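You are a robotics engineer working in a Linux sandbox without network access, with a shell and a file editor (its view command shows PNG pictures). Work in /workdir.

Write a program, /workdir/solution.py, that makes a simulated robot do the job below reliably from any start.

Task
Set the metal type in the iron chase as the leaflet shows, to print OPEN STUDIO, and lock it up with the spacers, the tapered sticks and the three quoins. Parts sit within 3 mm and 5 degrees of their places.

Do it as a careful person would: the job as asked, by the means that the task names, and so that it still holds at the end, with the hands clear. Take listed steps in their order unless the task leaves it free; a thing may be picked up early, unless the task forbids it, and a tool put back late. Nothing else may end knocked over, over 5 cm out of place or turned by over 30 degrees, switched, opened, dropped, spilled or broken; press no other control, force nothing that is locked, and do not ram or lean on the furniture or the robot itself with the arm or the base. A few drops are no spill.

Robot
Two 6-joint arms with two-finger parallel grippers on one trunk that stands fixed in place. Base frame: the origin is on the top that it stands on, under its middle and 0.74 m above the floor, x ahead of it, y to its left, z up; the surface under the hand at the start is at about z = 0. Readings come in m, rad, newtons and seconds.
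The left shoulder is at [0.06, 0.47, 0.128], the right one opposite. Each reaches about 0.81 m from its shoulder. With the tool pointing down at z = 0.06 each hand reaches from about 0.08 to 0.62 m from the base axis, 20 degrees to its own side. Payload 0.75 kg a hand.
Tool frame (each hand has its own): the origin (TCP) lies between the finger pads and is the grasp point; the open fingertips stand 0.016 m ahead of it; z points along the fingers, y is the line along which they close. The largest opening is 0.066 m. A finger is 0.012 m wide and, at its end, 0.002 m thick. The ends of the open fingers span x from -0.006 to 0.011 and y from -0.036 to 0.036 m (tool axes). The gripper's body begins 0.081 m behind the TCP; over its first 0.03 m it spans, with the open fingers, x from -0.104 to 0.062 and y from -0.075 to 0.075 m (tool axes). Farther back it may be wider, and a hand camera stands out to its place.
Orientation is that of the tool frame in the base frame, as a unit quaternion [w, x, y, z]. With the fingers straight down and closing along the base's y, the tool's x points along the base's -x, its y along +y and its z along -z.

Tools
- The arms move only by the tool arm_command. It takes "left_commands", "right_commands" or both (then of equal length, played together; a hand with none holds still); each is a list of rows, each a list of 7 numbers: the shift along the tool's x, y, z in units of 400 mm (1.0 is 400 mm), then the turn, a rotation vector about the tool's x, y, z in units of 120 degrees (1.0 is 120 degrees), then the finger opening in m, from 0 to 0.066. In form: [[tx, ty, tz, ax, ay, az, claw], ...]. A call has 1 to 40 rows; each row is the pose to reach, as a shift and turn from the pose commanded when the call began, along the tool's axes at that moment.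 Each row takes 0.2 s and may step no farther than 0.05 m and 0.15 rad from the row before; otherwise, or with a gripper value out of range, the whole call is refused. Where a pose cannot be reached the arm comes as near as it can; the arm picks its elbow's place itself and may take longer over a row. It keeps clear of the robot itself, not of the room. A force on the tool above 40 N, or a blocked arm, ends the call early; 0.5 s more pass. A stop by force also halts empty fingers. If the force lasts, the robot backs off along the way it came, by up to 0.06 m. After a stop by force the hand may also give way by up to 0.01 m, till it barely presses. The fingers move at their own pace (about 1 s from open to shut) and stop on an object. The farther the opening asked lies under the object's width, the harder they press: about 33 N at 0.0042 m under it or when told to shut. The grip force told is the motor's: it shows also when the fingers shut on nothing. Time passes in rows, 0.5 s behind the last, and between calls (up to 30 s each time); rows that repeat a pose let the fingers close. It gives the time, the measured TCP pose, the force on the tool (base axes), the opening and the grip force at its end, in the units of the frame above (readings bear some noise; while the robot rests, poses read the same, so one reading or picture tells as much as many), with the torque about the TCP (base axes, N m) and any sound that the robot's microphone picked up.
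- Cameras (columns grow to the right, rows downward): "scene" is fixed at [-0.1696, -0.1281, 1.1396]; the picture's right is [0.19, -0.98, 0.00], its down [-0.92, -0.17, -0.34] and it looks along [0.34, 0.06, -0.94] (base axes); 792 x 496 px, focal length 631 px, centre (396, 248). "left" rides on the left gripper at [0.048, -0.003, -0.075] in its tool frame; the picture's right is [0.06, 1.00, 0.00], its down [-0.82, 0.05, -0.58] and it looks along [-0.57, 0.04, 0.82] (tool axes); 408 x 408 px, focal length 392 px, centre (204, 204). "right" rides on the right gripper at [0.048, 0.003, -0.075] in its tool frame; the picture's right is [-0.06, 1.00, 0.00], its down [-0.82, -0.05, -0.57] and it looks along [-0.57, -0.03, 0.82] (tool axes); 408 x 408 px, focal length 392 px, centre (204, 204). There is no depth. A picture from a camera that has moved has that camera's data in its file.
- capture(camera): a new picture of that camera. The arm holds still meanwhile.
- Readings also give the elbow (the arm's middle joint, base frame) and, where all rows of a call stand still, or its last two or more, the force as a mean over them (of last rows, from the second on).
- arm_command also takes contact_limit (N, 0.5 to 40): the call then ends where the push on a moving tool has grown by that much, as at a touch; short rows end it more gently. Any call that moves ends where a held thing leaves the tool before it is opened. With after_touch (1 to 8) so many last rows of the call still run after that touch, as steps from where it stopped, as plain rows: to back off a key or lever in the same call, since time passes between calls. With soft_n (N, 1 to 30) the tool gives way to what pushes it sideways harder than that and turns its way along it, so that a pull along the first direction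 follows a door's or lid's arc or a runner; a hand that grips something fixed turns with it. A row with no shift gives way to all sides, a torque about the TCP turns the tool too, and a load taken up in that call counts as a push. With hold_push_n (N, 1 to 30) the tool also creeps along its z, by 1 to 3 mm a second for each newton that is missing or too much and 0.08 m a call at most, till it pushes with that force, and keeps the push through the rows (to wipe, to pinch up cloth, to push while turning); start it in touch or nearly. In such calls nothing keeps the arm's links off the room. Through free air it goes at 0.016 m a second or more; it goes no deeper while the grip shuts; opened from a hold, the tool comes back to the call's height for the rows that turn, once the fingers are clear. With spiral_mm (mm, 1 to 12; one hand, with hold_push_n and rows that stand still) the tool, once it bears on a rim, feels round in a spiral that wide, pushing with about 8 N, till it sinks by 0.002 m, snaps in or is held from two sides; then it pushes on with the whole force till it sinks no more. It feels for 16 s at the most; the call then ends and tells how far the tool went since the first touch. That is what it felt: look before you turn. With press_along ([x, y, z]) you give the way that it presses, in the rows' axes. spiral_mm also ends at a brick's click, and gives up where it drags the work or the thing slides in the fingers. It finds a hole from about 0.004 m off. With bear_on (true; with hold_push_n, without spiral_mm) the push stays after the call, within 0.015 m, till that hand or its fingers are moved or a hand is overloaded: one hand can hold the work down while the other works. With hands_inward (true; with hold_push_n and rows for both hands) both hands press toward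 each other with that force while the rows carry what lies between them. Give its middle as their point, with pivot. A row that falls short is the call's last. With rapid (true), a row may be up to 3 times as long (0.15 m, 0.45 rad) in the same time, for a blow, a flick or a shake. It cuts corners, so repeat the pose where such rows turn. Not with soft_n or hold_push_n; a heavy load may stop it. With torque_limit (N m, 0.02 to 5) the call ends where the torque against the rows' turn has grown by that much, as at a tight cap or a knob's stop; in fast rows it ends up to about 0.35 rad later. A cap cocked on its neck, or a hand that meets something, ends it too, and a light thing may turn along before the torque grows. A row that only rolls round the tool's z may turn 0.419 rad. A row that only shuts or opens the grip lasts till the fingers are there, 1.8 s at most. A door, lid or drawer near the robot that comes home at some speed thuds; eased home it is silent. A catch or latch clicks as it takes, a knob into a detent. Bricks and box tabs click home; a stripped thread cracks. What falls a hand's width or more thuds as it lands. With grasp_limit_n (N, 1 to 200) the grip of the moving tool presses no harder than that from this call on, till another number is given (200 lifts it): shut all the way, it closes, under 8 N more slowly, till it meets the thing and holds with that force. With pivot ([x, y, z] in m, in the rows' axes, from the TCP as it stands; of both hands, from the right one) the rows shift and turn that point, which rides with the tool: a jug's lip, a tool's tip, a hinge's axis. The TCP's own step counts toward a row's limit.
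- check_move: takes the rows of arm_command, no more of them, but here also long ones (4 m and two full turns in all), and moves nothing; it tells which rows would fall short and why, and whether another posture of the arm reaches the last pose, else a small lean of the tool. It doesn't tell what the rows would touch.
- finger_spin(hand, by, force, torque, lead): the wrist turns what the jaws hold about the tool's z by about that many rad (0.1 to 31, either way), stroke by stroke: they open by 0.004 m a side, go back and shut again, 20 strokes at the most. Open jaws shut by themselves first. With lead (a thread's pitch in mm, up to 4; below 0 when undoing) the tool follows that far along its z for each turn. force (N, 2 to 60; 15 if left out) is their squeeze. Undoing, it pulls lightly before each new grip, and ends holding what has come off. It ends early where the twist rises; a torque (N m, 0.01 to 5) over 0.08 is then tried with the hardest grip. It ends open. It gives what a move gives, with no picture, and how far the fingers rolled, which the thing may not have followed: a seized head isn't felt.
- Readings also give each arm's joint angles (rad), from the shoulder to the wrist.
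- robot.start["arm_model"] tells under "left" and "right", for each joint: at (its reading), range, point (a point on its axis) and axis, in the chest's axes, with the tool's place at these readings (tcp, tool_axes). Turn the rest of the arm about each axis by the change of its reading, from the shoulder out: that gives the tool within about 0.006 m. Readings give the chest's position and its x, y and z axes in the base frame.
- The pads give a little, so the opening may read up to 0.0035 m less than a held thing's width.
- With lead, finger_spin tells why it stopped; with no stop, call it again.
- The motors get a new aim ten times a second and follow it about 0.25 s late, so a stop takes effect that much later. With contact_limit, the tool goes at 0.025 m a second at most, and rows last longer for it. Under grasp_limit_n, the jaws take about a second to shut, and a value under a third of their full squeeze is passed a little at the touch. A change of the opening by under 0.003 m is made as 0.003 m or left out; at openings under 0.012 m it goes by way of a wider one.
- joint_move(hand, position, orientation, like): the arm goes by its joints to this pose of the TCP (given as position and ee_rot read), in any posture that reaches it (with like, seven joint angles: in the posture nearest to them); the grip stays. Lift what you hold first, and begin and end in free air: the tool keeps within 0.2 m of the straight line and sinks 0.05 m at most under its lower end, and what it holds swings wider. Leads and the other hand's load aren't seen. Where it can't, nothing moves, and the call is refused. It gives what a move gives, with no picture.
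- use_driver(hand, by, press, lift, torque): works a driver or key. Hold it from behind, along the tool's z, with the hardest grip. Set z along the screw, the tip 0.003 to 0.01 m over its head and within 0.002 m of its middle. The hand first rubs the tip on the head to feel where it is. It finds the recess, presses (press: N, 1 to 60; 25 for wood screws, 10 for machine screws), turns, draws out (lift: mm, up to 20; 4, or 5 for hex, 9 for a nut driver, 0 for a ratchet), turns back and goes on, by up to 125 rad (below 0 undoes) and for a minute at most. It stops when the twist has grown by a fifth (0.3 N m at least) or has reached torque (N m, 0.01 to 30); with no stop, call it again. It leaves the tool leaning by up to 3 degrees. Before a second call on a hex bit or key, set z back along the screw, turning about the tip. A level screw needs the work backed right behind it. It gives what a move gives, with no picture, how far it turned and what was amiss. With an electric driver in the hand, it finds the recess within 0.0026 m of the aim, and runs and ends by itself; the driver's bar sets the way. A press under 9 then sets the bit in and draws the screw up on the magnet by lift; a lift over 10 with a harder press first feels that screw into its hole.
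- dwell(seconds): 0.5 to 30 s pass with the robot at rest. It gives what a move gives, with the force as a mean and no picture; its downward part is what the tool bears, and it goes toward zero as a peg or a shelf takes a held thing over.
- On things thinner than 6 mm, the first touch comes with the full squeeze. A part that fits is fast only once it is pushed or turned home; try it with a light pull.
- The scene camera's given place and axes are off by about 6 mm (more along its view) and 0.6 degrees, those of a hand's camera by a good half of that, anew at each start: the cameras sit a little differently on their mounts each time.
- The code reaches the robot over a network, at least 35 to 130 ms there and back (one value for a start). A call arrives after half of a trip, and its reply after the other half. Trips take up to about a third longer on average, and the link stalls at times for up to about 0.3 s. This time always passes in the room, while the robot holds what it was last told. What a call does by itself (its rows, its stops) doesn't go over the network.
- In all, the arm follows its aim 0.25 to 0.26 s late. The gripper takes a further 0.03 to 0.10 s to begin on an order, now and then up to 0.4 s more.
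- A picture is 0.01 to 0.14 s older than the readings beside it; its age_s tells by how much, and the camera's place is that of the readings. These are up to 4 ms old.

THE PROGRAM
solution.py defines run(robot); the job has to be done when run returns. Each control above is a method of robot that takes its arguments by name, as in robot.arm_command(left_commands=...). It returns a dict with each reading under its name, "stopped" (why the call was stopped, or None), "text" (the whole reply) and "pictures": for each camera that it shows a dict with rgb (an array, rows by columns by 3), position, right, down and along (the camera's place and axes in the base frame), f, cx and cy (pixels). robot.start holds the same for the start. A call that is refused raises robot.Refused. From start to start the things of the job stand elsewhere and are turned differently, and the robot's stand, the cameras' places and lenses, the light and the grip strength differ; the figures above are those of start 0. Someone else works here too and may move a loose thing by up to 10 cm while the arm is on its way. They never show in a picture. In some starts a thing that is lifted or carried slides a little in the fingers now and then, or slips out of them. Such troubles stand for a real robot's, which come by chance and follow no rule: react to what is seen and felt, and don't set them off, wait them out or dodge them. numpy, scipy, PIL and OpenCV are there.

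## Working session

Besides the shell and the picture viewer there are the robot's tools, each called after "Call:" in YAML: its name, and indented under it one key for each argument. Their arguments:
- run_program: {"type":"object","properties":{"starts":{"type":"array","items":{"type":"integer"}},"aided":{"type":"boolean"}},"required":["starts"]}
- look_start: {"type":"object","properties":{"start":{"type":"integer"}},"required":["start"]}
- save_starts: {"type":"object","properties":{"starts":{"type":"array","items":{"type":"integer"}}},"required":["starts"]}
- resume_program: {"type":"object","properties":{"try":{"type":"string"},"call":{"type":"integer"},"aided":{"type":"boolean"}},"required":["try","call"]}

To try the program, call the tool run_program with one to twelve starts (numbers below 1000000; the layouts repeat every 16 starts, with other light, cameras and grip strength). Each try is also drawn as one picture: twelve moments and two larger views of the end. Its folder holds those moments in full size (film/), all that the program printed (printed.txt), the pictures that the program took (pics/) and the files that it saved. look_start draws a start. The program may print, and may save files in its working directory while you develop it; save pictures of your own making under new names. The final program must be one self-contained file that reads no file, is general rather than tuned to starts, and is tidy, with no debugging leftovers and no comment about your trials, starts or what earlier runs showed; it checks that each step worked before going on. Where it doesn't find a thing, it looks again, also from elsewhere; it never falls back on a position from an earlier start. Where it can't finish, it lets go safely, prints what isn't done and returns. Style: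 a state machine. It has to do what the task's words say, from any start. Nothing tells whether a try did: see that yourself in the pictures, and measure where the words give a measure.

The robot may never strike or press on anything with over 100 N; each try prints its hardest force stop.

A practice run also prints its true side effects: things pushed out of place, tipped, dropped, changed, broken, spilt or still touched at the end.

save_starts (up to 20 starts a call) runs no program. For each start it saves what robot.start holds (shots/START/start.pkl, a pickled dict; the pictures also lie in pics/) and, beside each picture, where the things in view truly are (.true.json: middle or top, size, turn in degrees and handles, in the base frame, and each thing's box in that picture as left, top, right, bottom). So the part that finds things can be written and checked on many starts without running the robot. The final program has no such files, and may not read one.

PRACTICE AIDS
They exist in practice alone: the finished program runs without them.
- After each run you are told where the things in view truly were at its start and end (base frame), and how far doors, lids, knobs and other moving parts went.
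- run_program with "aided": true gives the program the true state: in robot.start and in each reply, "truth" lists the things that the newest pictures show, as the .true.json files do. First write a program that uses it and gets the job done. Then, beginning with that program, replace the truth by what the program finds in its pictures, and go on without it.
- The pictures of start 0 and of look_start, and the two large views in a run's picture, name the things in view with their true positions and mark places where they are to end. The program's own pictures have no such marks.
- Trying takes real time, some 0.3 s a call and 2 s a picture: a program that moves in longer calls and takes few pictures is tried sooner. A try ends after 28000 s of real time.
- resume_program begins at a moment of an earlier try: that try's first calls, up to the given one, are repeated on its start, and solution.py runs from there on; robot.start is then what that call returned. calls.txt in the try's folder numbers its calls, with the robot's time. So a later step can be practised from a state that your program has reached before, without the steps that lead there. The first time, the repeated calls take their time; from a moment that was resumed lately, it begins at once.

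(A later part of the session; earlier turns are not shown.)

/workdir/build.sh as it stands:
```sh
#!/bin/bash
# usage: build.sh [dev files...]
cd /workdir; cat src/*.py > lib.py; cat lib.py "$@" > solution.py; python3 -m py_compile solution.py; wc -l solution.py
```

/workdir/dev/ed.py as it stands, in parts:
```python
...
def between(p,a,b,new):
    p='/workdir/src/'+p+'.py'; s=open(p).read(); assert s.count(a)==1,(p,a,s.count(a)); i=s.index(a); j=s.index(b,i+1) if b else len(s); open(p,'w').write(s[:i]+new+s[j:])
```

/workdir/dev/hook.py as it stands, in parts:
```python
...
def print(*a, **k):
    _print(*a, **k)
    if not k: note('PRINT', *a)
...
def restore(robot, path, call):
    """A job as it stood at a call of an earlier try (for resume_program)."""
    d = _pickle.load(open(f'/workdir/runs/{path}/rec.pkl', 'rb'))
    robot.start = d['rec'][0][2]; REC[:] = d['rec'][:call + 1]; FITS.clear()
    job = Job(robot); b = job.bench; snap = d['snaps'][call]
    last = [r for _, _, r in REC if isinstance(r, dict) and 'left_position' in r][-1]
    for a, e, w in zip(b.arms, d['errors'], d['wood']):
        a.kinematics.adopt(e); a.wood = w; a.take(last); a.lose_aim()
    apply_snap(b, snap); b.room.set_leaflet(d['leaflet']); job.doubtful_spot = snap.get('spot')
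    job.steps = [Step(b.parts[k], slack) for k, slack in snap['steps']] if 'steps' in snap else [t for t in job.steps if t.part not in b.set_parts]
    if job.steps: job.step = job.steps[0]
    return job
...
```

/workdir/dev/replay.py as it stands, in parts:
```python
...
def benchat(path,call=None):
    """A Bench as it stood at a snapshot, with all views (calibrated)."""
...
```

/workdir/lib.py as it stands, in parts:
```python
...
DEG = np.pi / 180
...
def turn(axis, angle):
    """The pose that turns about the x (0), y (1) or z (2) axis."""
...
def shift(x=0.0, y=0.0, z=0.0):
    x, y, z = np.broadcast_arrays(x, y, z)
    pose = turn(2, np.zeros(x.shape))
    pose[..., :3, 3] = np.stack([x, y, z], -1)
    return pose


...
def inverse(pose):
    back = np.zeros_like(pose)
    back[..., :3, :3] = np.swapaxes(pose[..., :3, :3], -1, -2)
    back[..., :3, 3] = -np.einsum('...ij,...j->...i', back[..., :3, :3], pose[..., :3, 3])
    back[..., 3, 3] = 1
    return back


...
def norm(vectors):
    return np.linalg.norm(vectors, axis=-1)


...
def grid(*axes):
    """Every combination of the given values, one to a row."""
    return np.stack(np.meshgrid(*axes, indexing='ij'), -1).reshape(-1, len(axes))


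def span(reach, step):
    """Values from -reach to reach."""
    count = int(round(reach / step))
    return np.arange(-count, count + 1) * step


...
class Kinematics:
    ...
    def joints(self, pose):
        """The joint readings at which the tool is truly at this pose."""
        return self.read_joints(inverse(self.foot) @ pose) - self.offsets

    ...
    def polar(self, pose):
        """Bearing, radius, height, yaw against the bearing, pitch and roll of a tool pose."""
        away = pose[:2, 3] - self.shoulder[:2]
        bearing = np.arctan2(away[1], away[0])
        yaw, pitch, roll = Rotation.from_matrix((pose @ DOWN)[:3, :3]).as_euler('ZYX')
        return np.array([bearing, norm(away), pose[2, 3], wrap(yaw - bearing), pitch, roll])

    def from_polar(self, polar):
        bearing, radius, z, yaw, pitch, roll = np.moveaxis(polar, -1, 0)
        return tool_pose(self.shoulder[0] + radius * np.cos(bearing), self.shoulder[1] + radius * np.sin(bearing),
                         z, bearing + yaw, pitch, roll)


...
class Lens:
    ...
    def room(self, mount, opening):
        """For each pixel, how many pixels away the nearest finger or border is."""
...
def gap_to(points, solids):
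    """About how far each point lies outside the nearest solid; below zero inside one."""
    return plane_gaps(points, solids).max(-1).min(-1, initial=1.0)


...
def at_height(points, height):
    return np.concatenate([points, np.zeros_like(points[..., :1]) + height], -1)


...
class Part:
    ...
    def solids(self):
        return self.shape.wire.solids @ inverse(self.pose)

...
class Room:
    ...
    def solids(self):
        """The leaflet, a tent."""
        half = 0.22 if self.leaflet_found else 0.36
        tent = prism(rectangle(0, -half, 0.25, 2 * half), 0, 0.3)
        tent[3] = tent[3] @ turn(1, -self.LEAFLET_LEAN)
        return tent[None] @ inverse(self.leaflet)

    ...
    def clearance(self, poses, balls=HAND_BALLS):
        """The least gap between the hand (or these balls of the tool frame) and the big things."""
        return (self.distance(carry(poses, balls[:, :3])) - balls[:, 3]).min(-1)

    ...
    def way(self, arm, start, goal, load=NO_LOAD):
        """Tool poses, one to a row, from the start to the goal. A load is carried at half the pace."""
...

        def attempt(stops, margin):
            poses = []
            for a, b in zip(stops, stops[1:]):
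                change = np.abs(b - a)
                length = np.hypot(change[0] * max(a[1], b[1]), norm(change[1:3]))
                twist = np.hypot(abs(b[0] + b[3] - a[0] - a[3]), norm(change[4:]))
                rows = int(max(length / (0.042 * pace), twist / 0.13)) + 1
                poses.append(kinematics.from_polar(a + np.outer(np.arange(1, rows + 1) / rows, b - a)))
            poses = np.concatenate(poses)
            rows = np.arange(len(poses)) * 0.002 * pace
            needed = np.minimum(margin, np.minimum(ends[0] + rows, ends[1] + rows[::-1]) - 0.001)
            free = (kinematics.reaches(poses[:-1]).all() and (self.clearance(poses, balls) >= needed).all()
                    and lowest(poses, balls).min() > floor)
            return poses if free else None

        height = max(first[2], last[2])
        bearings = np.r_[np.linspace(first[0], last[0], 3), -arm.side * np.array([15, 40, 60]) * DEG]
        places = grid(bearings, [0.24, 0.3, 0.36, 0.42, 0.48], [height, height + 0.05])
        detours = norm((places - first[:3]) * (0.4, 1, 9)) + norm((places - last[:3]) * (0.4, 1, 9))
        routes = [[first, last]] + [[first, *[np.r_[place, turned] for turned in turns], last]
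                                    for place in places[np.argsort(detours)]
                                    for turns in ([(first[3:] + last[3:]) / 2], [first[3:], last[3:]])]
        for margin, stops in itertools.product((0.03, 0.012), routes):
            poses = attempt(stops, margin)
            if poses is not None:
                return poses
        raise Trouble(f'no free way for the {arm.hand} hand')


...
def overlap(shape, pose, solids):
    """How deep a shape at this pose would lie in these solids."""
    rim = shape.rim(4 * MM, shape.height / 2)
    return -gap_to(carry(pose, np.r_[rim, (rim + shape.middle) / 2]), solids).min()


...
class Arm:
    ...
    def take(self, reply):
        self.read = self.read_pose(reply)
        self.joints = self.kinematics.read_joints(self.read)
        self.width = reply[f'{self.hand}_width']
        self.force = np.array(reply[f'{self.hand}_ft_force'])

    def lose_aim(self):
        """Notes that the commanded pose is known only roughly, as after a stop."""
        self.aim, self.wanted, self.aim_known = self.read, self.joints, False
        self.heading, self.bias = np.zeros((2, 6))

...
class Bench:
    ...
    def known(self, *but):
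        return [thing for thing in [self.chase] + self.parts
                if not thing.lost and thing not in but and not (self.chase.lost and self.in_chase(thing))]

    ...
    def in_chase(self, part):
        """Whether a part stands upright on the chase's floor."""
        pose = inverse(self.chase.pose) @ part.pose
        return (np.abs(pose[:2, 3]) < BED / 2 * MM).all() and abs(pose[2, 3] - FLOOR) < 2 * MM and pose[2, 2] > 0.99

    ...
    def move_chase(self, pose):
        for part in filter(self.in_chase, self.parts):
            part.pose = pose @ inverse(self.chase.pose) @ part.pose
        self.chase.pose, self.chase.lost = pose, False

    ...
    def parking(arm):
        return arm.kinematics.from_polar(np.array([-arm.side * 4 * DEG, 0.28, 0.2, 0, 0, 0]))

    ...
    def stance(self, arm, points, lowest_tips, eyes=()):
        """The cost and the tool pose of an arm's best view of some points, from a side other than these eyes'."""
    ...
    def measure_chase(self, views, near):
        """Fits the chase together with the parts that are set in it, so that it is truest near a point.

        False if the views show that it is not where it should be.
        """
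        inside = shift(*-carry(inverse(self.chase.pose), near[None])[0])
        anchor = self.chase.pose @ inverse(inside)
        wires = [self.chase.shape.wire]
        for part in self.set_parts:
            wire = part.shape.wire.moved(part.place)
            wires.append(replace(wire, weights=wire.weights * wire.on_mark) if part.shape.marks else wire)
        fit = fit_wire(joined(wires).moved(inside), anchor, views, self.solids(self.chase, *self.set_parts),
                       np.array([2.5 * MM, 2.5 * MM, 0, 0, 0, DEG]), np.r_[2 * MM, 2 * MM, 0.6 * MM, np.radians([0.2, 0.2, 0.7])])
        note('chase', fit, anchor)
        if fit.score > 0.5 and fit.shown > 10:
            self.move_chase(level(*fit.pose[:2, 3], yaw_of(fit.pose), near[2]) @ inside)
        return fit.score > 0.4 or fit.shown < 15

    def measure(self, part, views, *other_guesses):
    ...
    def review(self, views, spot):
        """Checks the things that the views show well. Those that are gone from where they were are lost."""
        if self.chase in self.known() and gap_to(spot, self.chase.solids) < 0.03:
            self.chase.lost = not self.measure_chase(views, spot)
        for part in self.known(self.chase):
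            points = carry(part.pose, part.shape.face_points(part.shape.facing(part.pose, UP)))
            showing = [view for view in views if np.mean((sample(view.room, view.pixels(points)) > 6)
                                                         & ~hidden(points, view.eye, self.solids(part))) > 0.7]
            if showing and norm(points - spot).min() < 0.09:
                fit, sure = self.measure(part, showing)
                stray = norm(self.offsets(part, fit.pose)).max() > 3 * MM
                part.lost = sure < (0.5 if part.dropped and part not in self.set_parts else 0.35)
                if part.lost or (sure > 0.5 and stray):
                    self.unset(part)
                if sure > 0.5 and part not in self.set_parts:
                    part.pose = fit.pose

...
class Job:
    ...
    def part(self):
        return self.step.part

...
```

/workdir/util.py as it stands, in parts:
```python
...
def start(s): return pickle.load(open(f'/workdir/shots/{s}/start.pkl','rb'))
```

Call:
run_program:
  starts: [33,34,35,37,38,40]

```text
start 33: the program ran to its end; ended at 406 s after 231 calls; force stops 0; side effects: none; picture: runs/033_start33/film.png
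truly, at the start (base frame, m): iron chase middle [0.274, -0.011, 0.012], turned -85.0 degrees; short spacer bar middle [0.148, -0.233, 0.008], turned -77.0 degrees; long spacer bar middle [0.296, -0.239, 0.008], turned 169.0 degrees; star block middle [0.194, 0.24, 0.012], turned -134.0 degrees; letter n block middle [0.473, 0.255, 0.012], turned -69.0 degrees; letter e block middle [0.289, 0.412, 0.012], turned -121.0 degrees; letter p block middle [0.293, 0.203, 0.012], turned 38.0 degrees; letter o block middle [0.396, 0.434, 0.012], turned 176.0 degrees; star block middle [0.459, 0.04, 0.012], turned -130.0 degrees; letter o block middle [0.334, 0.292, 0.012], turned 152.0 degrees; letter i block middle [0.193, 0.423, 0.012], turned -2.0 degrees; letter d block middle [0.493, 0.401, 0.012], turned 137.0 degrees; letter u block middle [0.228, 0.319, 0.012], turned -176.0 degrees; letter t block middle [0.086, 0.06, 0.012], turned -28.0 degrees; letter s block middle [0.404, 0.249, 0.012], turned 57.0 degrees; thin spacer strip middle [0.165, -0.304, 0.008], turned 3.0 degrees
truly, at the end (base frame, m): iron chase middle [0.274, -0.011, 0.012], turned -85.0 degrees; short spacer bar middle [0.288, 0.087, 0.016], turned 95.0 degrees; long spacer bar middle [0.341, 0.008, 0.016], turned -85.0 degrees; star block middle [0.306, 0.068, 0.02], turned -85.0 degrees; letter n block middle [0.473, 0.255, 0.012], turned -69.0 degrees; letter e block middle [0.289, 0.412, 0.012], turned -121.0 degrees; letter p block middle [0.293, 0.203, 0.012], turned 38.0 degrees; letter o block middle [0.396, 0.434, 0.012], turned 176.0 degrees; star block middle [0.459, 0.04, 0.012], turned -130.0 degrees; letter o block middle [0.334, 0.292, 0.012], turned 152.0 degrees; letter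 i block middle [0.193, 0.423, 0.012], turned -2.0 degrees; letter d block middle [0.493, 0.401, 0.012], turned 137.0 degrees; letter u block middle [0.228, 0.319, 0.012], turned -176.0 degrees; letter t block middle [0.086, 0.06, 0.012], turned -28.0 degrees; letter s block middle [0.404, 0.249, 0.012], turned 57.0 degrees; thin spacer strip middle [0.165, -0.304, 0.008], turned 3.0 degrees
FAKE chase 0.08341494122067072 253.84015085196344 -8.364986552882193
Trouble: the chase is not where it was.
Trouble: the short spacer does not show in the chase.
Not done: N block, E block, P block, O block, star block, thin strip, O block, I block, D block, U block, T block, S block, short stick, long stick, green quoin, red quoin, blue quoin.
real 233 s, cpu 45 s, done 3

start 34: the program ran to its end; ended at 587 s after 301 calls; force stops 0; side effects: none; picture: runs/033_start34/film.png
truly, at the start (base frame, m): iron chase middle [0.353, -0.05, 0.012], turned -80.0 degrees; short spacer bar middle [0.205, -0.313, 0.008], turned 32.0 degrees; long spacer bar middle [0.334, -0.294, 0.008], turned -94.0 degrees; star block middle [0.329, 0.277, 0.012], turned 105.0 degrees; letter n block middle [0.348, 0.137, 0.012], turned 62.0 degrees; letter e block middle [0.129, 0.313, 0.012], turned -137.0 degrees; letter p block middle [0.185, -0.133, 0.012], turned -175.0 degrees; letter o block middle [0.223, 0.143, 0.012], turned -67.0 degrees; star block middle [0.429, 0.271, 0.012], turned 90.0 degrees; letter o block middle [0.151, 0.219, 0.012], turned -127.0 degrees; letter i block middle [0.1, 0.008, 0.012], turned -165.0 degrees; letter d block middle [0.296, 0.343, 0.012], turned 125.0 degrees; letter u block middle [0.457, 0.337, 0.012], turned 14.0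 degrees; letter s block middle [0.349, 0.215, 0.012], turned 35.0 degrees; thin spacer strip middle [0.507, -0.22, 0.008], turned 7.0 degrees; long tapered stick middle [0.02, -0.243, 0.008], turned -109.0 degrees
truly, at the end (base frame, m): iron chase middle [0.353, -0.05, 0.012], turned -80.0 degrees; short spacer bar middle [0.246, -0.051, 0.008], turned 15.0 degrees; long spacer bar middle [0.334, -0.294, 0.008], turned -94.0 degrees; star block middle [0.329, 0.277, 0.012], turned 105.0 degrees; letter n block middle [0.348, 0.137, 0.012], turned 62.0 degrees; letter e block middle [0.129, 0.313, 0.012], turned -137.0 degrees; letter p block middle [0.185, -0.133, 0.012], turned -175.0 degrees; letter o block middle [0.223, 0.143, 0.012], turned -67.0 degrees; star block middle [0.429, 0.271, 0.012], turned 90.0 degrees; letter o block middle [0.151, 0.219, 0.012], turned -127.0 degrees; letter i block middle [0.1, 0.008, 0.012], turned -165.0 degrees; letter d block middle [0.296, 0.343, 0.012], turned 125.0 degrees; letter u block middle [0.457, 0.337, 0.012], turned 14.0 degrees; letter t block middle [0.401, 0.46, 0.012], turned 153.0 degrees; letter s block middle [0.349, 0.215, 0.012], turned 35.0 degrees; thin spacer strip middle [0.507, -0.22, 0.008], turned 7.0 degrees
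FAKE chase 0.05386952402916611 28.747275058855546 0.0
Trouble: the short spacer met something on its way down.
Trouble: the short spacer did not come down on the bare table.
Trouble: no free way for the left hand.
Trouble: the fingers met something over the short spacer.
Trouble: the fingers met something over the short spacer.
Trouble: the fingers met something over the short spacer.
Trouble: the fingers met something over the short spacer.
Trouble: the fingers met something over the short spacer.
Trouble: the fingers met something over the short spacer.
Trouble: the fingers met something over the short spacer.
Not done: short spacer, long spacer, star block, N block, E block, P block, O block, star block, thin strip, O block, I block, D block, U block, T block, S block, short stick, long stick, green quoin, red quoin, blue quoin.
real 295 s, cpu 65 s, done 0

start 35: the program ran to its end; ended at 467 s after 277 calls; force stops 0; side effects: none; picture: runs/033_start35/film.png
truly, at the start (base frame, m): iron chase middle [0.294, -0.013, 0.012], turned -89.0 degrees; short spacer bar middle [0.173, -0.252, 0.008], turned -112.0 degrees; long spacer bar middle [0.077, -0.08, 0.008], turned -89.0 degrees; star block middle [0.045, 0.275, 0.012], turned 101.0 degrees; letter n block middle [0.16, 0.244, 0.012], turned -67.0 degrees; letter e block middle [0.344, 0.299, 0.012], turned -13.0 degrees; letter p block middle [0.115, 0.068, 0.012], turned 14.0 degrees; letter o block middle [0.354, 0.433, 0.012], turned 84.0 degrees; star block middle [0.418, 0.302, 0.012], turned 127.0 degrees; letter o block middle [0.241, 0.208, 0.012], turned 128.0 degrees; letter i block middle [0.422, 0.126, 0.012], turned 56.0 degrees; letter d block middle [0.39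, 0.185, 0.012], turned -110.0 degrees; letter u block middle [0.32, 0.168, 0.012], turned 117.0 degrees; letter t block middle [0.149, -0.051, 0.012], turned -162.0 degrees; letter s block middle [0.274, 0.367, 0.012], turned 166.0 degrees; thin spacer strip middle [0.487, -0.207, 0.008], turned -92.0 degrees
truly, at the end (base frame, m): iron chase middle [0.294, -0.013, 0.012], turned -89.0 degrees; short spacer bar middle [0.315, 0.083, 0.016], turned -89.0 degrees; long spacer bar middle [0.362, 0.001, 0.016], turned -89.0 degrees; star block middle [0.045, 0.275, 0.012], turned 101.0 degrees; letter n block middle [0.16, 0.244, 0.012], turned -67.0 degrees; letter e block middle [0.344, 0.299, 0.012], turned -13.0 degrees; letter p block middle [0.115, 0.068, 0.012], turned 14.0 degrees; letter o block middle [0.354, 0.433, 0.012], turned 84.0 degrees; star block middle [0.331, 0.064, 0.02], turned -89.0 degrees; letter o block middle [0.241, 0.208, 0.012], turned 128.0 degrees; letter i block middle [0.422, 0.126, 0.012], turned 56.0 degrees; letter d block middle [0.39, 0.185, 0.012], turned -110.0 degrees; letter u block middle [0.32, 0.168, 0.012], turned 117.0 degrees; letter t block middle [0.149, -0.051, 0.012], turned -162.0 degrees; letter s block middle [0.274, 0.367, 0.012], turned 166.0 degrees; thin spacer strip middle [0.487, -0.207, 0.008], turned -92.0 degrees
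FAKE chase 0.03076022077150342 331.63438383456304 0.0
Trouble: the short spacer met something on its way down.
Not done: N block, E block, P block, O block, star block, thin strip, O block, I block, D block, U block, T block, S block, short stick, long stick, green quoin, red quoin, blue quoin.
real 260 s, cpu 53 s, done 3

start 37: the program ran to its end; ended at 362 s after 210 calls; force stops 0; side effects: none; picture: runs/033_start37/film.png
truly, at the start (base frame, m): iron chase middle [0.301, -0.032, 0.012], turned -86.0 degrees; short spacer bar middle [0.155, -0.203, 0.008], turned 16.0 degrees; long spacer bar middle [0.34, -0.21, 0.008], turned -16.0 degrees; star block middle [0.068, 0.091, 0.012], turned 153.0 degrees; letter n block middle [0.333, 0.479, 0.012], turned 6.0 degrees; letter e block middle [0.226, 0.295, 0.012], turned -129.0 degrees; letter p block middle [0.202, 0.368, 0.012], turned 84.0 degrees; letter o block middle [0.436, 0.148, 0.012], turned 80.0 degrees; star block middle [0.137, 0.065, 0.012], turned -59.0 degrees; letter o block middle [0.385, 0.292, 0.012], turned -143.0 degrees; letter i block middle [0.117, 0.236, 0.012], turned 18.0 degrees; letter d block middle [0.46, 0.283, 0.012], turned -106.0 degrees; letter u block middle [0.359, 0.138, 0.012], turned 168.0 degrees; letter t block middle [0.507, 0.389, 0.012], turned 5.0 degrees; letter s block middle [0.143, 0.122, 0.012], turned -86.0 degrees; thin spacer strip middle [0.298, -0.299, 0.008], turned 22.0 degrees
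truly, at the end (base frame, m): iron chase middle [0.301, -0.032, 0.012], turned -86.0 degrees; short spacer bar middle [0.316, 0.065, 0.016], turned 94.0 degrees; long spacer bar middle [0.368, -0.015, 0.016], turned 94.0 degrees; star block middle [0.334, 0.047, 0.02], turned -86.0 degrees; letter n block middle [0.333, 0.479, 0.012], turned 6.0 degrees; letter e block middle [0.226, 0.295, 0.012], turned -129.0 degrees; letter p block middle [0.202, 0.368, 0.012], turned 84.0 degrees; letter o block middle [0.436, 0.148, 0.012], turned 80.0 degrees; star block middle [0.137, 0.065, 0.012], turned -59.0 degrees; letter o block middle [0.385, 0.292, 0.012], turned -143.0 degrees; letter i block middle [0.117, 0.236, 0.012], turned 18.0 degrees; letter d block middle [0.46, 0.283, 0.012], turned -106.0 degrees; letter u block middle [0.359, 0.138, 0.012], turned 168.0 degrees; letter t block middle [0.507, 0.389, 0.012], turned 5.0 degrees; letter s block middle [0.143, 0.122, 0.012], turned -86.0 degrees; thin spacer strip middle [0.298, -0.299, 0.008], turned 22.0 degrees
FAKE chase 0.0171520911039331 120.75998830369923 0.0
Trouble: the short spacer met something on its way down.
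Not done: N block, E block, P block, O block, star block, thin strip, O block, I block, D block, U block, T block, S block, short stick, long stick, green quoin, red quoin, blue quoin.
real 206 s, cpu 39 s, done 3

start 38: the program ran to its end; ended at 435 s after 259 calls; force stops 0; side effects: none; picture: runs/033_start38/film.png
truly, at the start (base frame, m): iron chase middle [0.28, -0.005, 0.012], turned -91.0 degrees; short spacer bar middle [0.141, -0.256, 0.008], turned -90.0 degrees; long spacer bar middle [0.339, -0.206, 0.008], turned 2.0 degrees; star block middle [0.186, 0.27, 0.012], turned -88.0 degrees; letter n block middle [0.516, 0.186, 0.012], turned -42.0 degrees; letter e block middle [0.361, 0.403, 0.012], turned 51.0 degrees; letter p block middle [0.433, 0.275, 0.012], turned -10.0 degrees; letter o block middle [0.141, -0.054, 0.012], turned -99.0 degrees; star block middle [0.198, 0.321, 0.012], turned -138.0 degrees; letter o block middle [0.067, 0.093, 0.012], turned 2.0 degrees; letter i block middle [0.115, 0.322, 0.012], turned 147.0 degrees; letter d block middle [0.349, 0.224, 0.012], turned 39.0 degrees; letter u block middle [0.231, 0.177, 0.012], turned 40.0 degrees; letter t block middle [0.453, 0.114, 0.012], turned 20.0 degrees; letter s block middle [0.275, 0.303, 0.012], turned 133.0 degrees; thin spacer strip middle [0.448, -0.195, 0.008], turned -79.0 degrees
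truly, at the end (base frame, m): iron chase middle [0.28, -0.005, 0.012], turned -91.0 degrees; short spacer bar middle [0.304, 0.091, 0.016], turned -91.0 degrees; long spacer bar middle [0.348, 0.007, 0.016], turned 89.0 degrees; star block middle [0.186, 0.27, 0.012], turned -88.0 degrees; letter n block middle [0.516, 0.186, 0.012], turned -42.0 degrees; letter e block middle [0.361, 0.403, 0.012], turned 51.0 degrees; letter p block middle [0.433, 0.275, 0.012], turned -10.0 degrees; letter o block middle [0.141, -0.054, 0.012], turned -99.0 degrees; star block middle [0.32, 0.071, 0.02], turned -91.0 degrees; letter o block middle [0.067, 0.093, 0.012], turned 2.0 degrees; letter i block middle [0.115, 0.322, 0.012], turned 147.0 degrees; letter d block middle [0.349, 0.224, 0.012], turned 39.0 degrees; letter u block middle [0.231, 0.177, 0.012], turned 40.0 degrees; letter t block middle [0.453, 0.114, 0.012], turned 20.0 degrees; letter s block middle [0.275, 0.303, 0.012], turned 133.0 degrees; thin spacer strip middle [0.448, -0.195, 0.008], turned -79.0 degrees
FAKE chase 0.029152283775984195 161.17503146900893 11.425220098224093
Trouble: the short spacer met something on its way down.
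Trouble: the short spacer is not where it was.
Not done: N block, E block, P block, O block, star block, thin strip, O block, I block, D block, U block, T block, S block, short stick, long stick, green quoin, red quoin, blue quoin.
real 242 s, cpu 47 s, done 3

start 40: the program ran to its end; ended at 380 s after 218 calls; force stops 0; side effects: none; picture: runs/033_start40/film.png
truly, at the start (base frame, m): iron chase middle [0.293, -0.05, 0.012], turned -89.0 degrees; short spacer bar middle [0.11, -0.085, 0.008], turned 37.0 degrees; long spacer bar middle [0.423, -0.37, 0.008], turned 133.0 degrees; star block middle [0.488, 0.346, 0.012], turned 56.0 degrees; letter n block middle [0.252, 0.282, 0.012], turned -160.0 degrees; letter e block middle [0.173, 0.363, 0.012], turned -39.0 degrees; letter p block middle [0.304, 0.211, 0.012], turned -139.0 degrees; letter o block middle [0.131, 0.117, 0.012], turned -85.0 degrees; star block middle [0.375, 0.113, 0.012], turned -24.0 degrees; letter o block middle [0.24, 0.134, 0.012], turned 18.0 degrees; letter i block middle [0.413, 0.193, 0.012], turned 162.0 degrees; letter d block middle [0.429, -0.044, 0.012], turned 180.0 degrees; letter u block middle [0.536, 0.173, 0.012], turned -123.0 degrees; letter t block middle [0.049, 0.204, 0.012], turned 1.0 degrees; letter s block middle [0.472, 0.162, 0.012], turned 154.0 degrees; thin spacer strip middle [0.214, -0.24, 0.008], turned 163.0 degrees
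truly, at the end (base frame, m): iron chase middle [0.293, -0.05, 0.012], turned -89.0 degrees; short spacer bar middle [0.314, 0.046, 0.016], turned -89.0 degrees; long spacer bar middle [0.361, -0.036, 0.016], turned -89.0 degrees; star block middle [0.33, 0.027, 0.02], turned 91.0 degrees; letter n block middle [0.252, 0.282, 0.012], turned -160.0 degrees; letter e block middle [0.173, 0.363, 0.012], turned -39.0 degrees; letter p block middle [0.304, 0.211, 0.012], turned -139.0 degrees; letter o block middle [0.131, 0.117, 0.012], turned -85.0 degrees; star block middle [0.375, 0.113, 0.012], turned -24.0 degrees; letter o block middle [0.24, 0.134, 0.012], turned 18.0 degrees; letter i block middle [0.413, 0.193, 0.012], turned 162.0 degrees; letter d block middle [0.429, -0.044, 0.012], turned 180.0 degrees; letter u block middle [0.536, 0.173, 0.012], turned -123.0 degrees; letter t block middle [0.049, 0.204, 0.012], turned 1.0 degrees; letter s block middle [0.472, 0.162, 0.012], turned 154.0 degrees; thin spacer strip middle [0.214, -0.24, 0.008], turned 163.0 degrees
FAKE chase 0.019666133160967686 271.5966387994234 -2.623761306142484
Trouble: the short spacer met something on its way down.
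Not done: N block, E block, P block, O block, star block, thin strip, O block, I block, D block, U block, T block, S block, short stick, long stick, green quoin, red quoin, blue quoin.
real 220 s, cpu 42 s, done 3
```

```bash
cd /workdir && grep -av "found\|flip" runs/033_start34/log.txt | cut -c1-160 | head -50; for r in 33 35 37 38 40; do grep -a -m1 -A1 " held s" runs/033_start$r/log.txt | tail -1 | cut -c1-100; done
```

```text
66 matches [ 42  39  42 159  71   0  12   0  47  64 130   0  12  12 146  42 165 163  90  65  81  29  35  15  85  32 175  89]
66 leaflet 0.8553
135 PRINT FAKE chase 0.05387 28.75 0
135 plan short spacer right cost3.9 w17 lean30 
139 short spacer s0.82 n13 d[-0.2  0.4  0. ][-0. -0.  0.] 0.9992
143 grip r miss[ 1.1 -1.  -0.5] F[-0.5  1.   4.9] w16.6 0.017
146 held s0.84 n8 d[-0.3  0.1 -0. ][-0.   0.1  0.1] r miss[2.5 1.  3.9] F[ -6.4 -14.8  -3.2] w16.6
146 chase s0.16 n6 d[0.8 1.3 0. ][-0.   0.   0.4]
146 room 3.5 -6.171e-16
150 over r miss[-0.7 -0.3 -1.2] F[ 0.9  1.2 -6.8] w16.6
152 down r miss[ -3.1  -2.8 -13.3] F[-1.3 -3.  13.4] w16.6
152 PRINT Trouble: the short spacer met something on its way down.
155 held s0.85 n8 d[-0.1 -0.1  0.1][-0.1  0.1  0.6] r miss[ 1.4 -0.1  2.2] F[ 4.5 17.5 -3.4] w16.6
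155 room 3.5 1.476e-15
160 over r miss[ 0.4 -1.  -0.6] F[ 3.1 17.5 -3.1] w16.6
161 down r miss[ 9.6 -3.4 -7.5] F[-3.8  2.2 12.4] w16.6
163 PRINT Trouble: the short spacer did not come down on the bare table.
168 PRINT Trouble: no free way for the left hand.
180 short spacer s0.25 n76 d[ 1.4  2.2 -0. ][ 0.  -0.  -4.3] 0.6209
180 locate short spacer [(5, 31, 0.82), (5, 31, 0.82), (0, 24, 0.79), (2, 24, 0.79), (4, 24, 0.8), (4, 23, 0.79)]
180 plan short spacer left cost0.7 w17 lean0 
182 short spacer s0.75 n12 d[-0.  -0.1 -0. ][0.  0.  0.1] 0.9902
187 PRINT Trouble: the fingers met something over the short spacer.
197 short spacer s0.79 n76 d[-0.  -0.1 -0. ][ 0. -0.  0.] 0.9904
197 P block s0.72 n41 d[-0.6  0.6  0. ][0.  0.  0.1] 0.9879
197 plan short spacer left cost0.9 w17 lean10 
201 short spacer s0.75 n11 d[-0.1 -0.2 -0. ][-0. -0. -0.] 0.9576
206 PRINT Trouble: the fingers met something over the short spacer.
216 short spacer s0.85 n76 d[ 0.2 -0.3  0. ][-0. -0.  0.] 0.9871
216 plan short spacer left cost1.9 w17 lean20 
221 short spacer s0.79 n11 d[ 0.8 -0.2 -0. ][ 0.   0.  -0.2] 0.9797
227 PRINT Trouble: the fingers met something over the short spacer.
238 short spacer s0.80 n73 d[-0.8  0.  -0. ][ 0.  -0.   0.1] 0.9856
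238 P block s0.85 n35 d[ 0.8 -1.3 -0. ][ 0.   0.  -0.4] 0.9886
238 plan short spacer left cost3.2 w17 lean0 
243 short spacer s0.75 n12 d[ 0.4  0.  -0. ][-0.   0.   0.1] 0.974
246 PRINT Trouble: the fingers met something over the short spacer.
256 short spacer s0.82 n76 d[-0.2 -0.2 -0. ][ 0. -0. -0.] 0.994
256 P block s0.71 n41 d[-0.6  1.1  0. ][0.  0.  0.5] 0.9882
256 plan short spacer left cost3.3 w17 lean30 
260 short spacer s0.77 n11 d[-0.4 -0.3 -0. ][ 0. -0.  0.] 0.9826
263 PRINT Trouble: the fingers met something over the short spacer.
274 short spacer s0.81 n73 d[ 0.5  0.  -0. ][-0. -0. -0.] 0.9898
274 P block s0.83 n35 d[ 0.4 -0.9  0. ][ 0.   0.  -0.5] 0.9887
274 plan short spacer left cost3.4 w17 lean10 
279 short spacer s0.79 n12 d[-0.2  0.  -0. ][-0.  -0.   0.1] 0.9867
282 PRINT Trouble: the fingers met something over the short spacer.
292 short spacer s0.84 n76 d[ 0.2 -0.2  0. ][-0. -0. -0.] 0.9927
292 plan short spacer right cost4.3 w17 lean30 
295 short spacer s0.84 n11 d[ 0.6 -0.3 -0. ][ 0.  -0.  -0.4] 0.9686
74 chase s0.01 n2 d[ 0.  -0.1  0. ][ 0. -0. -0.]
134 chase s0.58 n5 d[-1.9 -2.   0.1][ 0.  -0.  -0.1]
76 chase s0.15 n7 d[-1.7  1.3 -0.1][-0.   0.   0.1]
79 chase s0.04 n7 d[ 0.1 -1.5  0. ][0. 0. 0.]
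84 chase s0.08 n4 d[-0.  -1.4  0. ][ 0. -0. -0.]
```

```bash
cd /workdir && for r in 33 35 37 38 40; do grep -a " chase s\|found chase" runs/033_start$r/log.txt | head -6 | cut -c1-30 | tr '\n' '|'; echo; done; cat > /tmp/t.py <<'EOF'
from dev.replay import *
b,views,d=benchat('runs/033_start34',163)
print(sorted(d['snaps']))
for n,(name,kw,rep) in enumerate(d['rec']):
    if 162<=n<=169 and isinstance(rep,dict):
        print(n,name,list(kw)[:2], rep.get('left_position'),rep.get('right_position'))
        if 'left_position' in rep:
            for a in b.arms: a.take(rep); a.lose_aim()
spot=at_height(d['snaps'][max(k for k in d['snaps'] if k<168)]['spot'][:2],0.02); print(spot)
cells = grid(span(0.06, 0.02), span(0.06, 0.02)); points=at_height(spot[:2] + cells[norm(cells) < 0.065], 0.015)
eyes=[v.eye for v in views if 163<v.n<=168]
for arm in b.arms:
    c,t=b.stance(arm,points,0.07,eyes); print(arm.hand,c,arm.kinematics.polar(t),arm.kinematics.joints(t), arm.kinematics.polar(arm.goal), b.room.clearance(t))
    try: b.room.way(arm,b.parking(arm),t); print('way ok')
    except Trouble as e: print(e)
EOF
PYTHONPATH=. python3 /tmp/t.py
```

```text
64 found chase 0.8438|74 chase s0.01 n2 d[ 0.  -0.1 |84 chase s0.07 n43 d[-1.   1.9|92 chase s0.14 n148 d[ 2.5  2.|103 found chase 0.747|106 chase s0.85 n40 d[ 0.1  0.|
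66 found chase 0.8743|134 chase s0.58 n5 d[-1.9 -2. |161 chase s0.16 n143 d[-2.2 -1|174 found chase 0.8873|184 chase s0.56 n3 d[-0.7  0.1|196 chase s0.90 n48 d[0.1 0.1 |
66 found chase 0.8714|76 chase s0.15 n7 d[-1.7  1.3 |98 chase s0.14 n134 d[ 0.5  1.|109 found chase 0.8129|118 chase s0.64 n2 d[ 0.   0.2|127 chase s0.86 n21 d[0.2 0.1 |
66 found chase 0.8732|79 chase s0.04 n7 d[ 0.1 -1.5 |104 chase s0.06 n130 d[-0.9 -1|119 found chase 0.876|170 chase s0.76 n6 d[-0.3 -0.4|179 chase s0.92 n38 d[ 0.4 -0.|
65 found chase 0.8992|84 chase s0.08 n4 d[-0.  -1.4 |104 chase s0.29 n154 d[3.7 3.3|116 found chase 0.8416|132 chase s0.71 n5 d[-0.2 -0.3|142 chase s0.88 n45 d[-0.1  0.|Traceback (most recent call last):
  File "/tmp/t.py", line 1, in <module>
    from dev.replay import *
  File "/workdir/dev/replay.py", line 4, in <module>
    import lib
  File "/workdir/lib.py", line 12, in <module>
    import cv2
ModuleNotFoundError: No module named 'cv2'
```

```bash
cd /workdir && cat > py <<'EOF'
#!/bin/bash
cd /workdir; PYTHONPATH=$PYTHONPATH:/workdir exec python3 "$@"
EOF
chmod +x py; ./py /tmp/t.py
```

```text
[0, 135, 164, 169, 180, 188, 197, 207, 216, 228, 238, 247, 256, 264, 274, 283, 292, 298]
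162 arm_command ['right_commands'] [0.3433, 0.4469, 0.1993] [0.2379, -0.0148, 0.0283]
163 arm_command ['right_commands'] [0.3433, 0.4469, 0.1993] [0.2457, -0.016, 0.0695]
164 arm_command ['right_commands'] [0.3433, 0.4469, 0.1993] [0.2458, -0.0172, 0.09]
165 arm_command ['right_commands'] [0.3433, 0.4469, 0.1993] [0.3492, 0.0569, 0.1636]
166 capture ['camera'] None None
167 arm_command ['right_commands'] [0.3434, 0.447, 0.1992] [0.433, -0.2632, 0.1828]
168 arm_command ['right_commands'] [0.3434, 0.447, 0.1992] [0.3426, -0.4579, 0.2004]
169 arm_command ['right_commands'] [0.3434, 0.447, 0.1992] [0.3425, -0.4579, 0.2003]
[0.406 0.066 0.02 ]
left 5.157780478854619 [-0.763  0.476  0.141 -3.077  0.698  0.436] [-0.545  0.133  1.916 -0.95   0.68  -2.288] [-0.07   0.282  0.199 -0.    -0.01   0.004] 0.0896247527688375
no free way for the left hand
right 6.598328050288085 [ 0.896  0.596  0.148 -2.991  0.698 -0.436] [0.723 0.572 1.211 0.706 0.993 2.295] [0.066 0.28  0.2   0.003 0.    0.003] 0.04013826981455934
way ok
```

```bash
cd /workdir && cat > /tmp/e.py <<'EOF'
from dev.ed import *
sub('70_bench', """        if fit.score > 0.5 and fit.shown > 10:
""", """        if fit.score > 0.5 and fit.shown > 10 and gap_to(near, self.chase.solids) < 0.03:
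""")
sub('70_bench', "        return fit.score > 0.4 or fit.shown < 15\n", "        return fit.evidence > -0.5\n")
sub('70_bench', "        if self.chase in self.known() and gap_to(spot, self.chase.solids) < 0.03:\n", "        if not self.chase.lost and gap_to(spot, self.chase.solids) < 0.12:\n")
between('55_room', "        def attempt(stops, margin):\n", "            poses = np.concatenate(poses)\n", """        def attempt(by_joints, margin, stops):
            poses = []
            for a, b in zip(stops, stops[1:]):
                change = np.abs(b - a)
                length = np.hypot(change[0] * max(a[1], b[1]), norm(change[1:3]))
                twist = np.hypot(abs(b[0] + b[3] - a[0] - a[3]), norm(change[4:]))
                rows = int(max(length / (0.042 * pace), twist / 0.13)) + 1
                if by_joints:
                    a, b = kinematics.joints(kinematics.from_polar(np.array([a, b])))
                poses.append((kinematics.pose if by_joints else kinematics.from_polar)(np.linspace(a, b, rows + 1)[1:]))
""")
sub('55_room', """        for margin, stops in itertools.product((0.03, 0.012), routes):
            poses = attempt(stops, margin)
""", """        for manner in itertools.product((False, True), (0.03, 0.012), routes):
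            poses = attempt(*manner)
""")
EOF
./py /tmp/e.py; ./build.sh dev/hook.py; ./py /tmp/t.py | tail -4
cat > /tmp/t2.py <<'EOF'
from dev.replay import *
import glob
out=[]
for r in sorted(glob.glob('runs/030*')+glob.glob('runs/029*')):
    b,views,d=benchat(r); ks=sorted(d['snaps'])
    for k,k2 in zip(ks,ks[1:]):
        s=d['snaps'][k]
        if s['spot'] is None: continue
        vs=[v for v in views if k<v.n<=k2]
        if not vs: continue
        for j,p in enumerate([b.chase]+b.parts): p.pose=s['poses'][j]; p.lost=s['lost'][j]
        b.set_parts=[b.parts[j] for j in s['done']]
        spot=at_height(s['spot'][:2],0.02); g=gap_to(spot,b.chase.solids)
        if 0.03<g<0.15:
            res=[]; lib.note=lambda *a:res.append(a[1])
            ok=b.measure_chase(vs,spot); f=res[0]; out.append((round(f.evidence,1),round(f.score,2),round(f.shown),round(g*1000)))
print(sorted(out)[:12],len(out), sorted(o[1:] for o in out)[:8])
EOF
./py /tmp/t2.py
```

```text
2561 solution.py
left 5.157780478854619 [-0.763  0.476  0.141 -3.077  0.698  0.436] [-0.545  0.133  1.916 -0.95   0.68  -2.288] [-0.07   0.282  0.199 -0.    -0.01   0.004] 0.0896247527688375
way ok
right 6.598328050288085 [ 0.896  0.596  0.148 -2.991  0.698 -0.436] [0.723 0.572 1.211 0.706 0.993 2.295] [0.066 0.28  0.2   0.003 0.    0.003] 0.04013826981455934
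way ok
[(np.float64(0.0), 0.0, 0, 136), (np.float64(7.0), 0.83, 14, 106), (np.float64(11.1), 0.73, 31, 84), (np.float64(14.8), 0.85, 31, 57), (np.float64(39.0), 0.8, 94, 81), (np.float64(42.5), 0.9, 84, 56), (np.float64(56.5), 0.73, 156, 48), (np.float64(69.5), 0.73, 199, 48), (np.float64(89.9), 0.88, 188, 56), (np.float64(95.1), 0.82, 224, 35), (np.float64(104.8), 0.71, 323, 48), (np.float64(106.9), 0.76, 287, 64)] 20 [(0.0, 0, 136), (0.71, 323, 48), (0.73, 31, 84), (0.73, 156, 48), (0.73, 199, 48), (0.76, 287, 64), (0.78, 682, 45), (0.78, 690, 44)]
```

```bash
cd /workdir && cat > dev/fake.py <<'EOF'
# ======== fake moves of the chase (development) ========
_Job3 = Job
class Job(_Job3):
    def __init__(s, robot):
        super().__init__(robot); s.frng = np.random.default_rng(int(np.asarray(robot.start['pictures']['left']['rgb']).sum()))
        s.fake_at = [0, int(s.frng.integers(2, 19))]
    def pick(s):
        b = s.bench; rng = s.frng
        if s.fake_at and len(b.set_parts) >= s.fake_at[0] and s.part.upright and not b.in_chase(s.part):
            s.fake_at.pop(0); inside = [p for p in b.parts if b.in_chase(p)]
            for _ in range(500):
                d = rng.uniform(0.01, 0.1); a = rng.uniform(0, 6.28); yaw = rng.choice([0, rng.uniform(-20, 20)]) * DEG
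                pose = shift(d * np.cos(a), d * np.sin(a)) @ b.chase.pose @ turn(2, yaw)
                if overlap(b.chase.shape, pose, b.solids(b.chase, *inside)) < 0 and all(gap_to(p.pose[:3, 3] + (0, 0, 0.004), b.chase.shape.box[None] @ inverse(pose)) > 0 for p in b.parts if p not in inside): break
            print('FAKE chase', len(b.set_parts), round(d, 3), round(np.degrees(a)), round(np.degrees(yaw))); b.move_chase(pose)
            return s.choose
        return super().pick()
EOF
sed -i 's/^DROP_P = .*/DROP_P = 0.2/' dev/drop.py; ./build.sh dev/hook.py dev/drop.py dev/fake.py
```

```text
2605 solution.py
```

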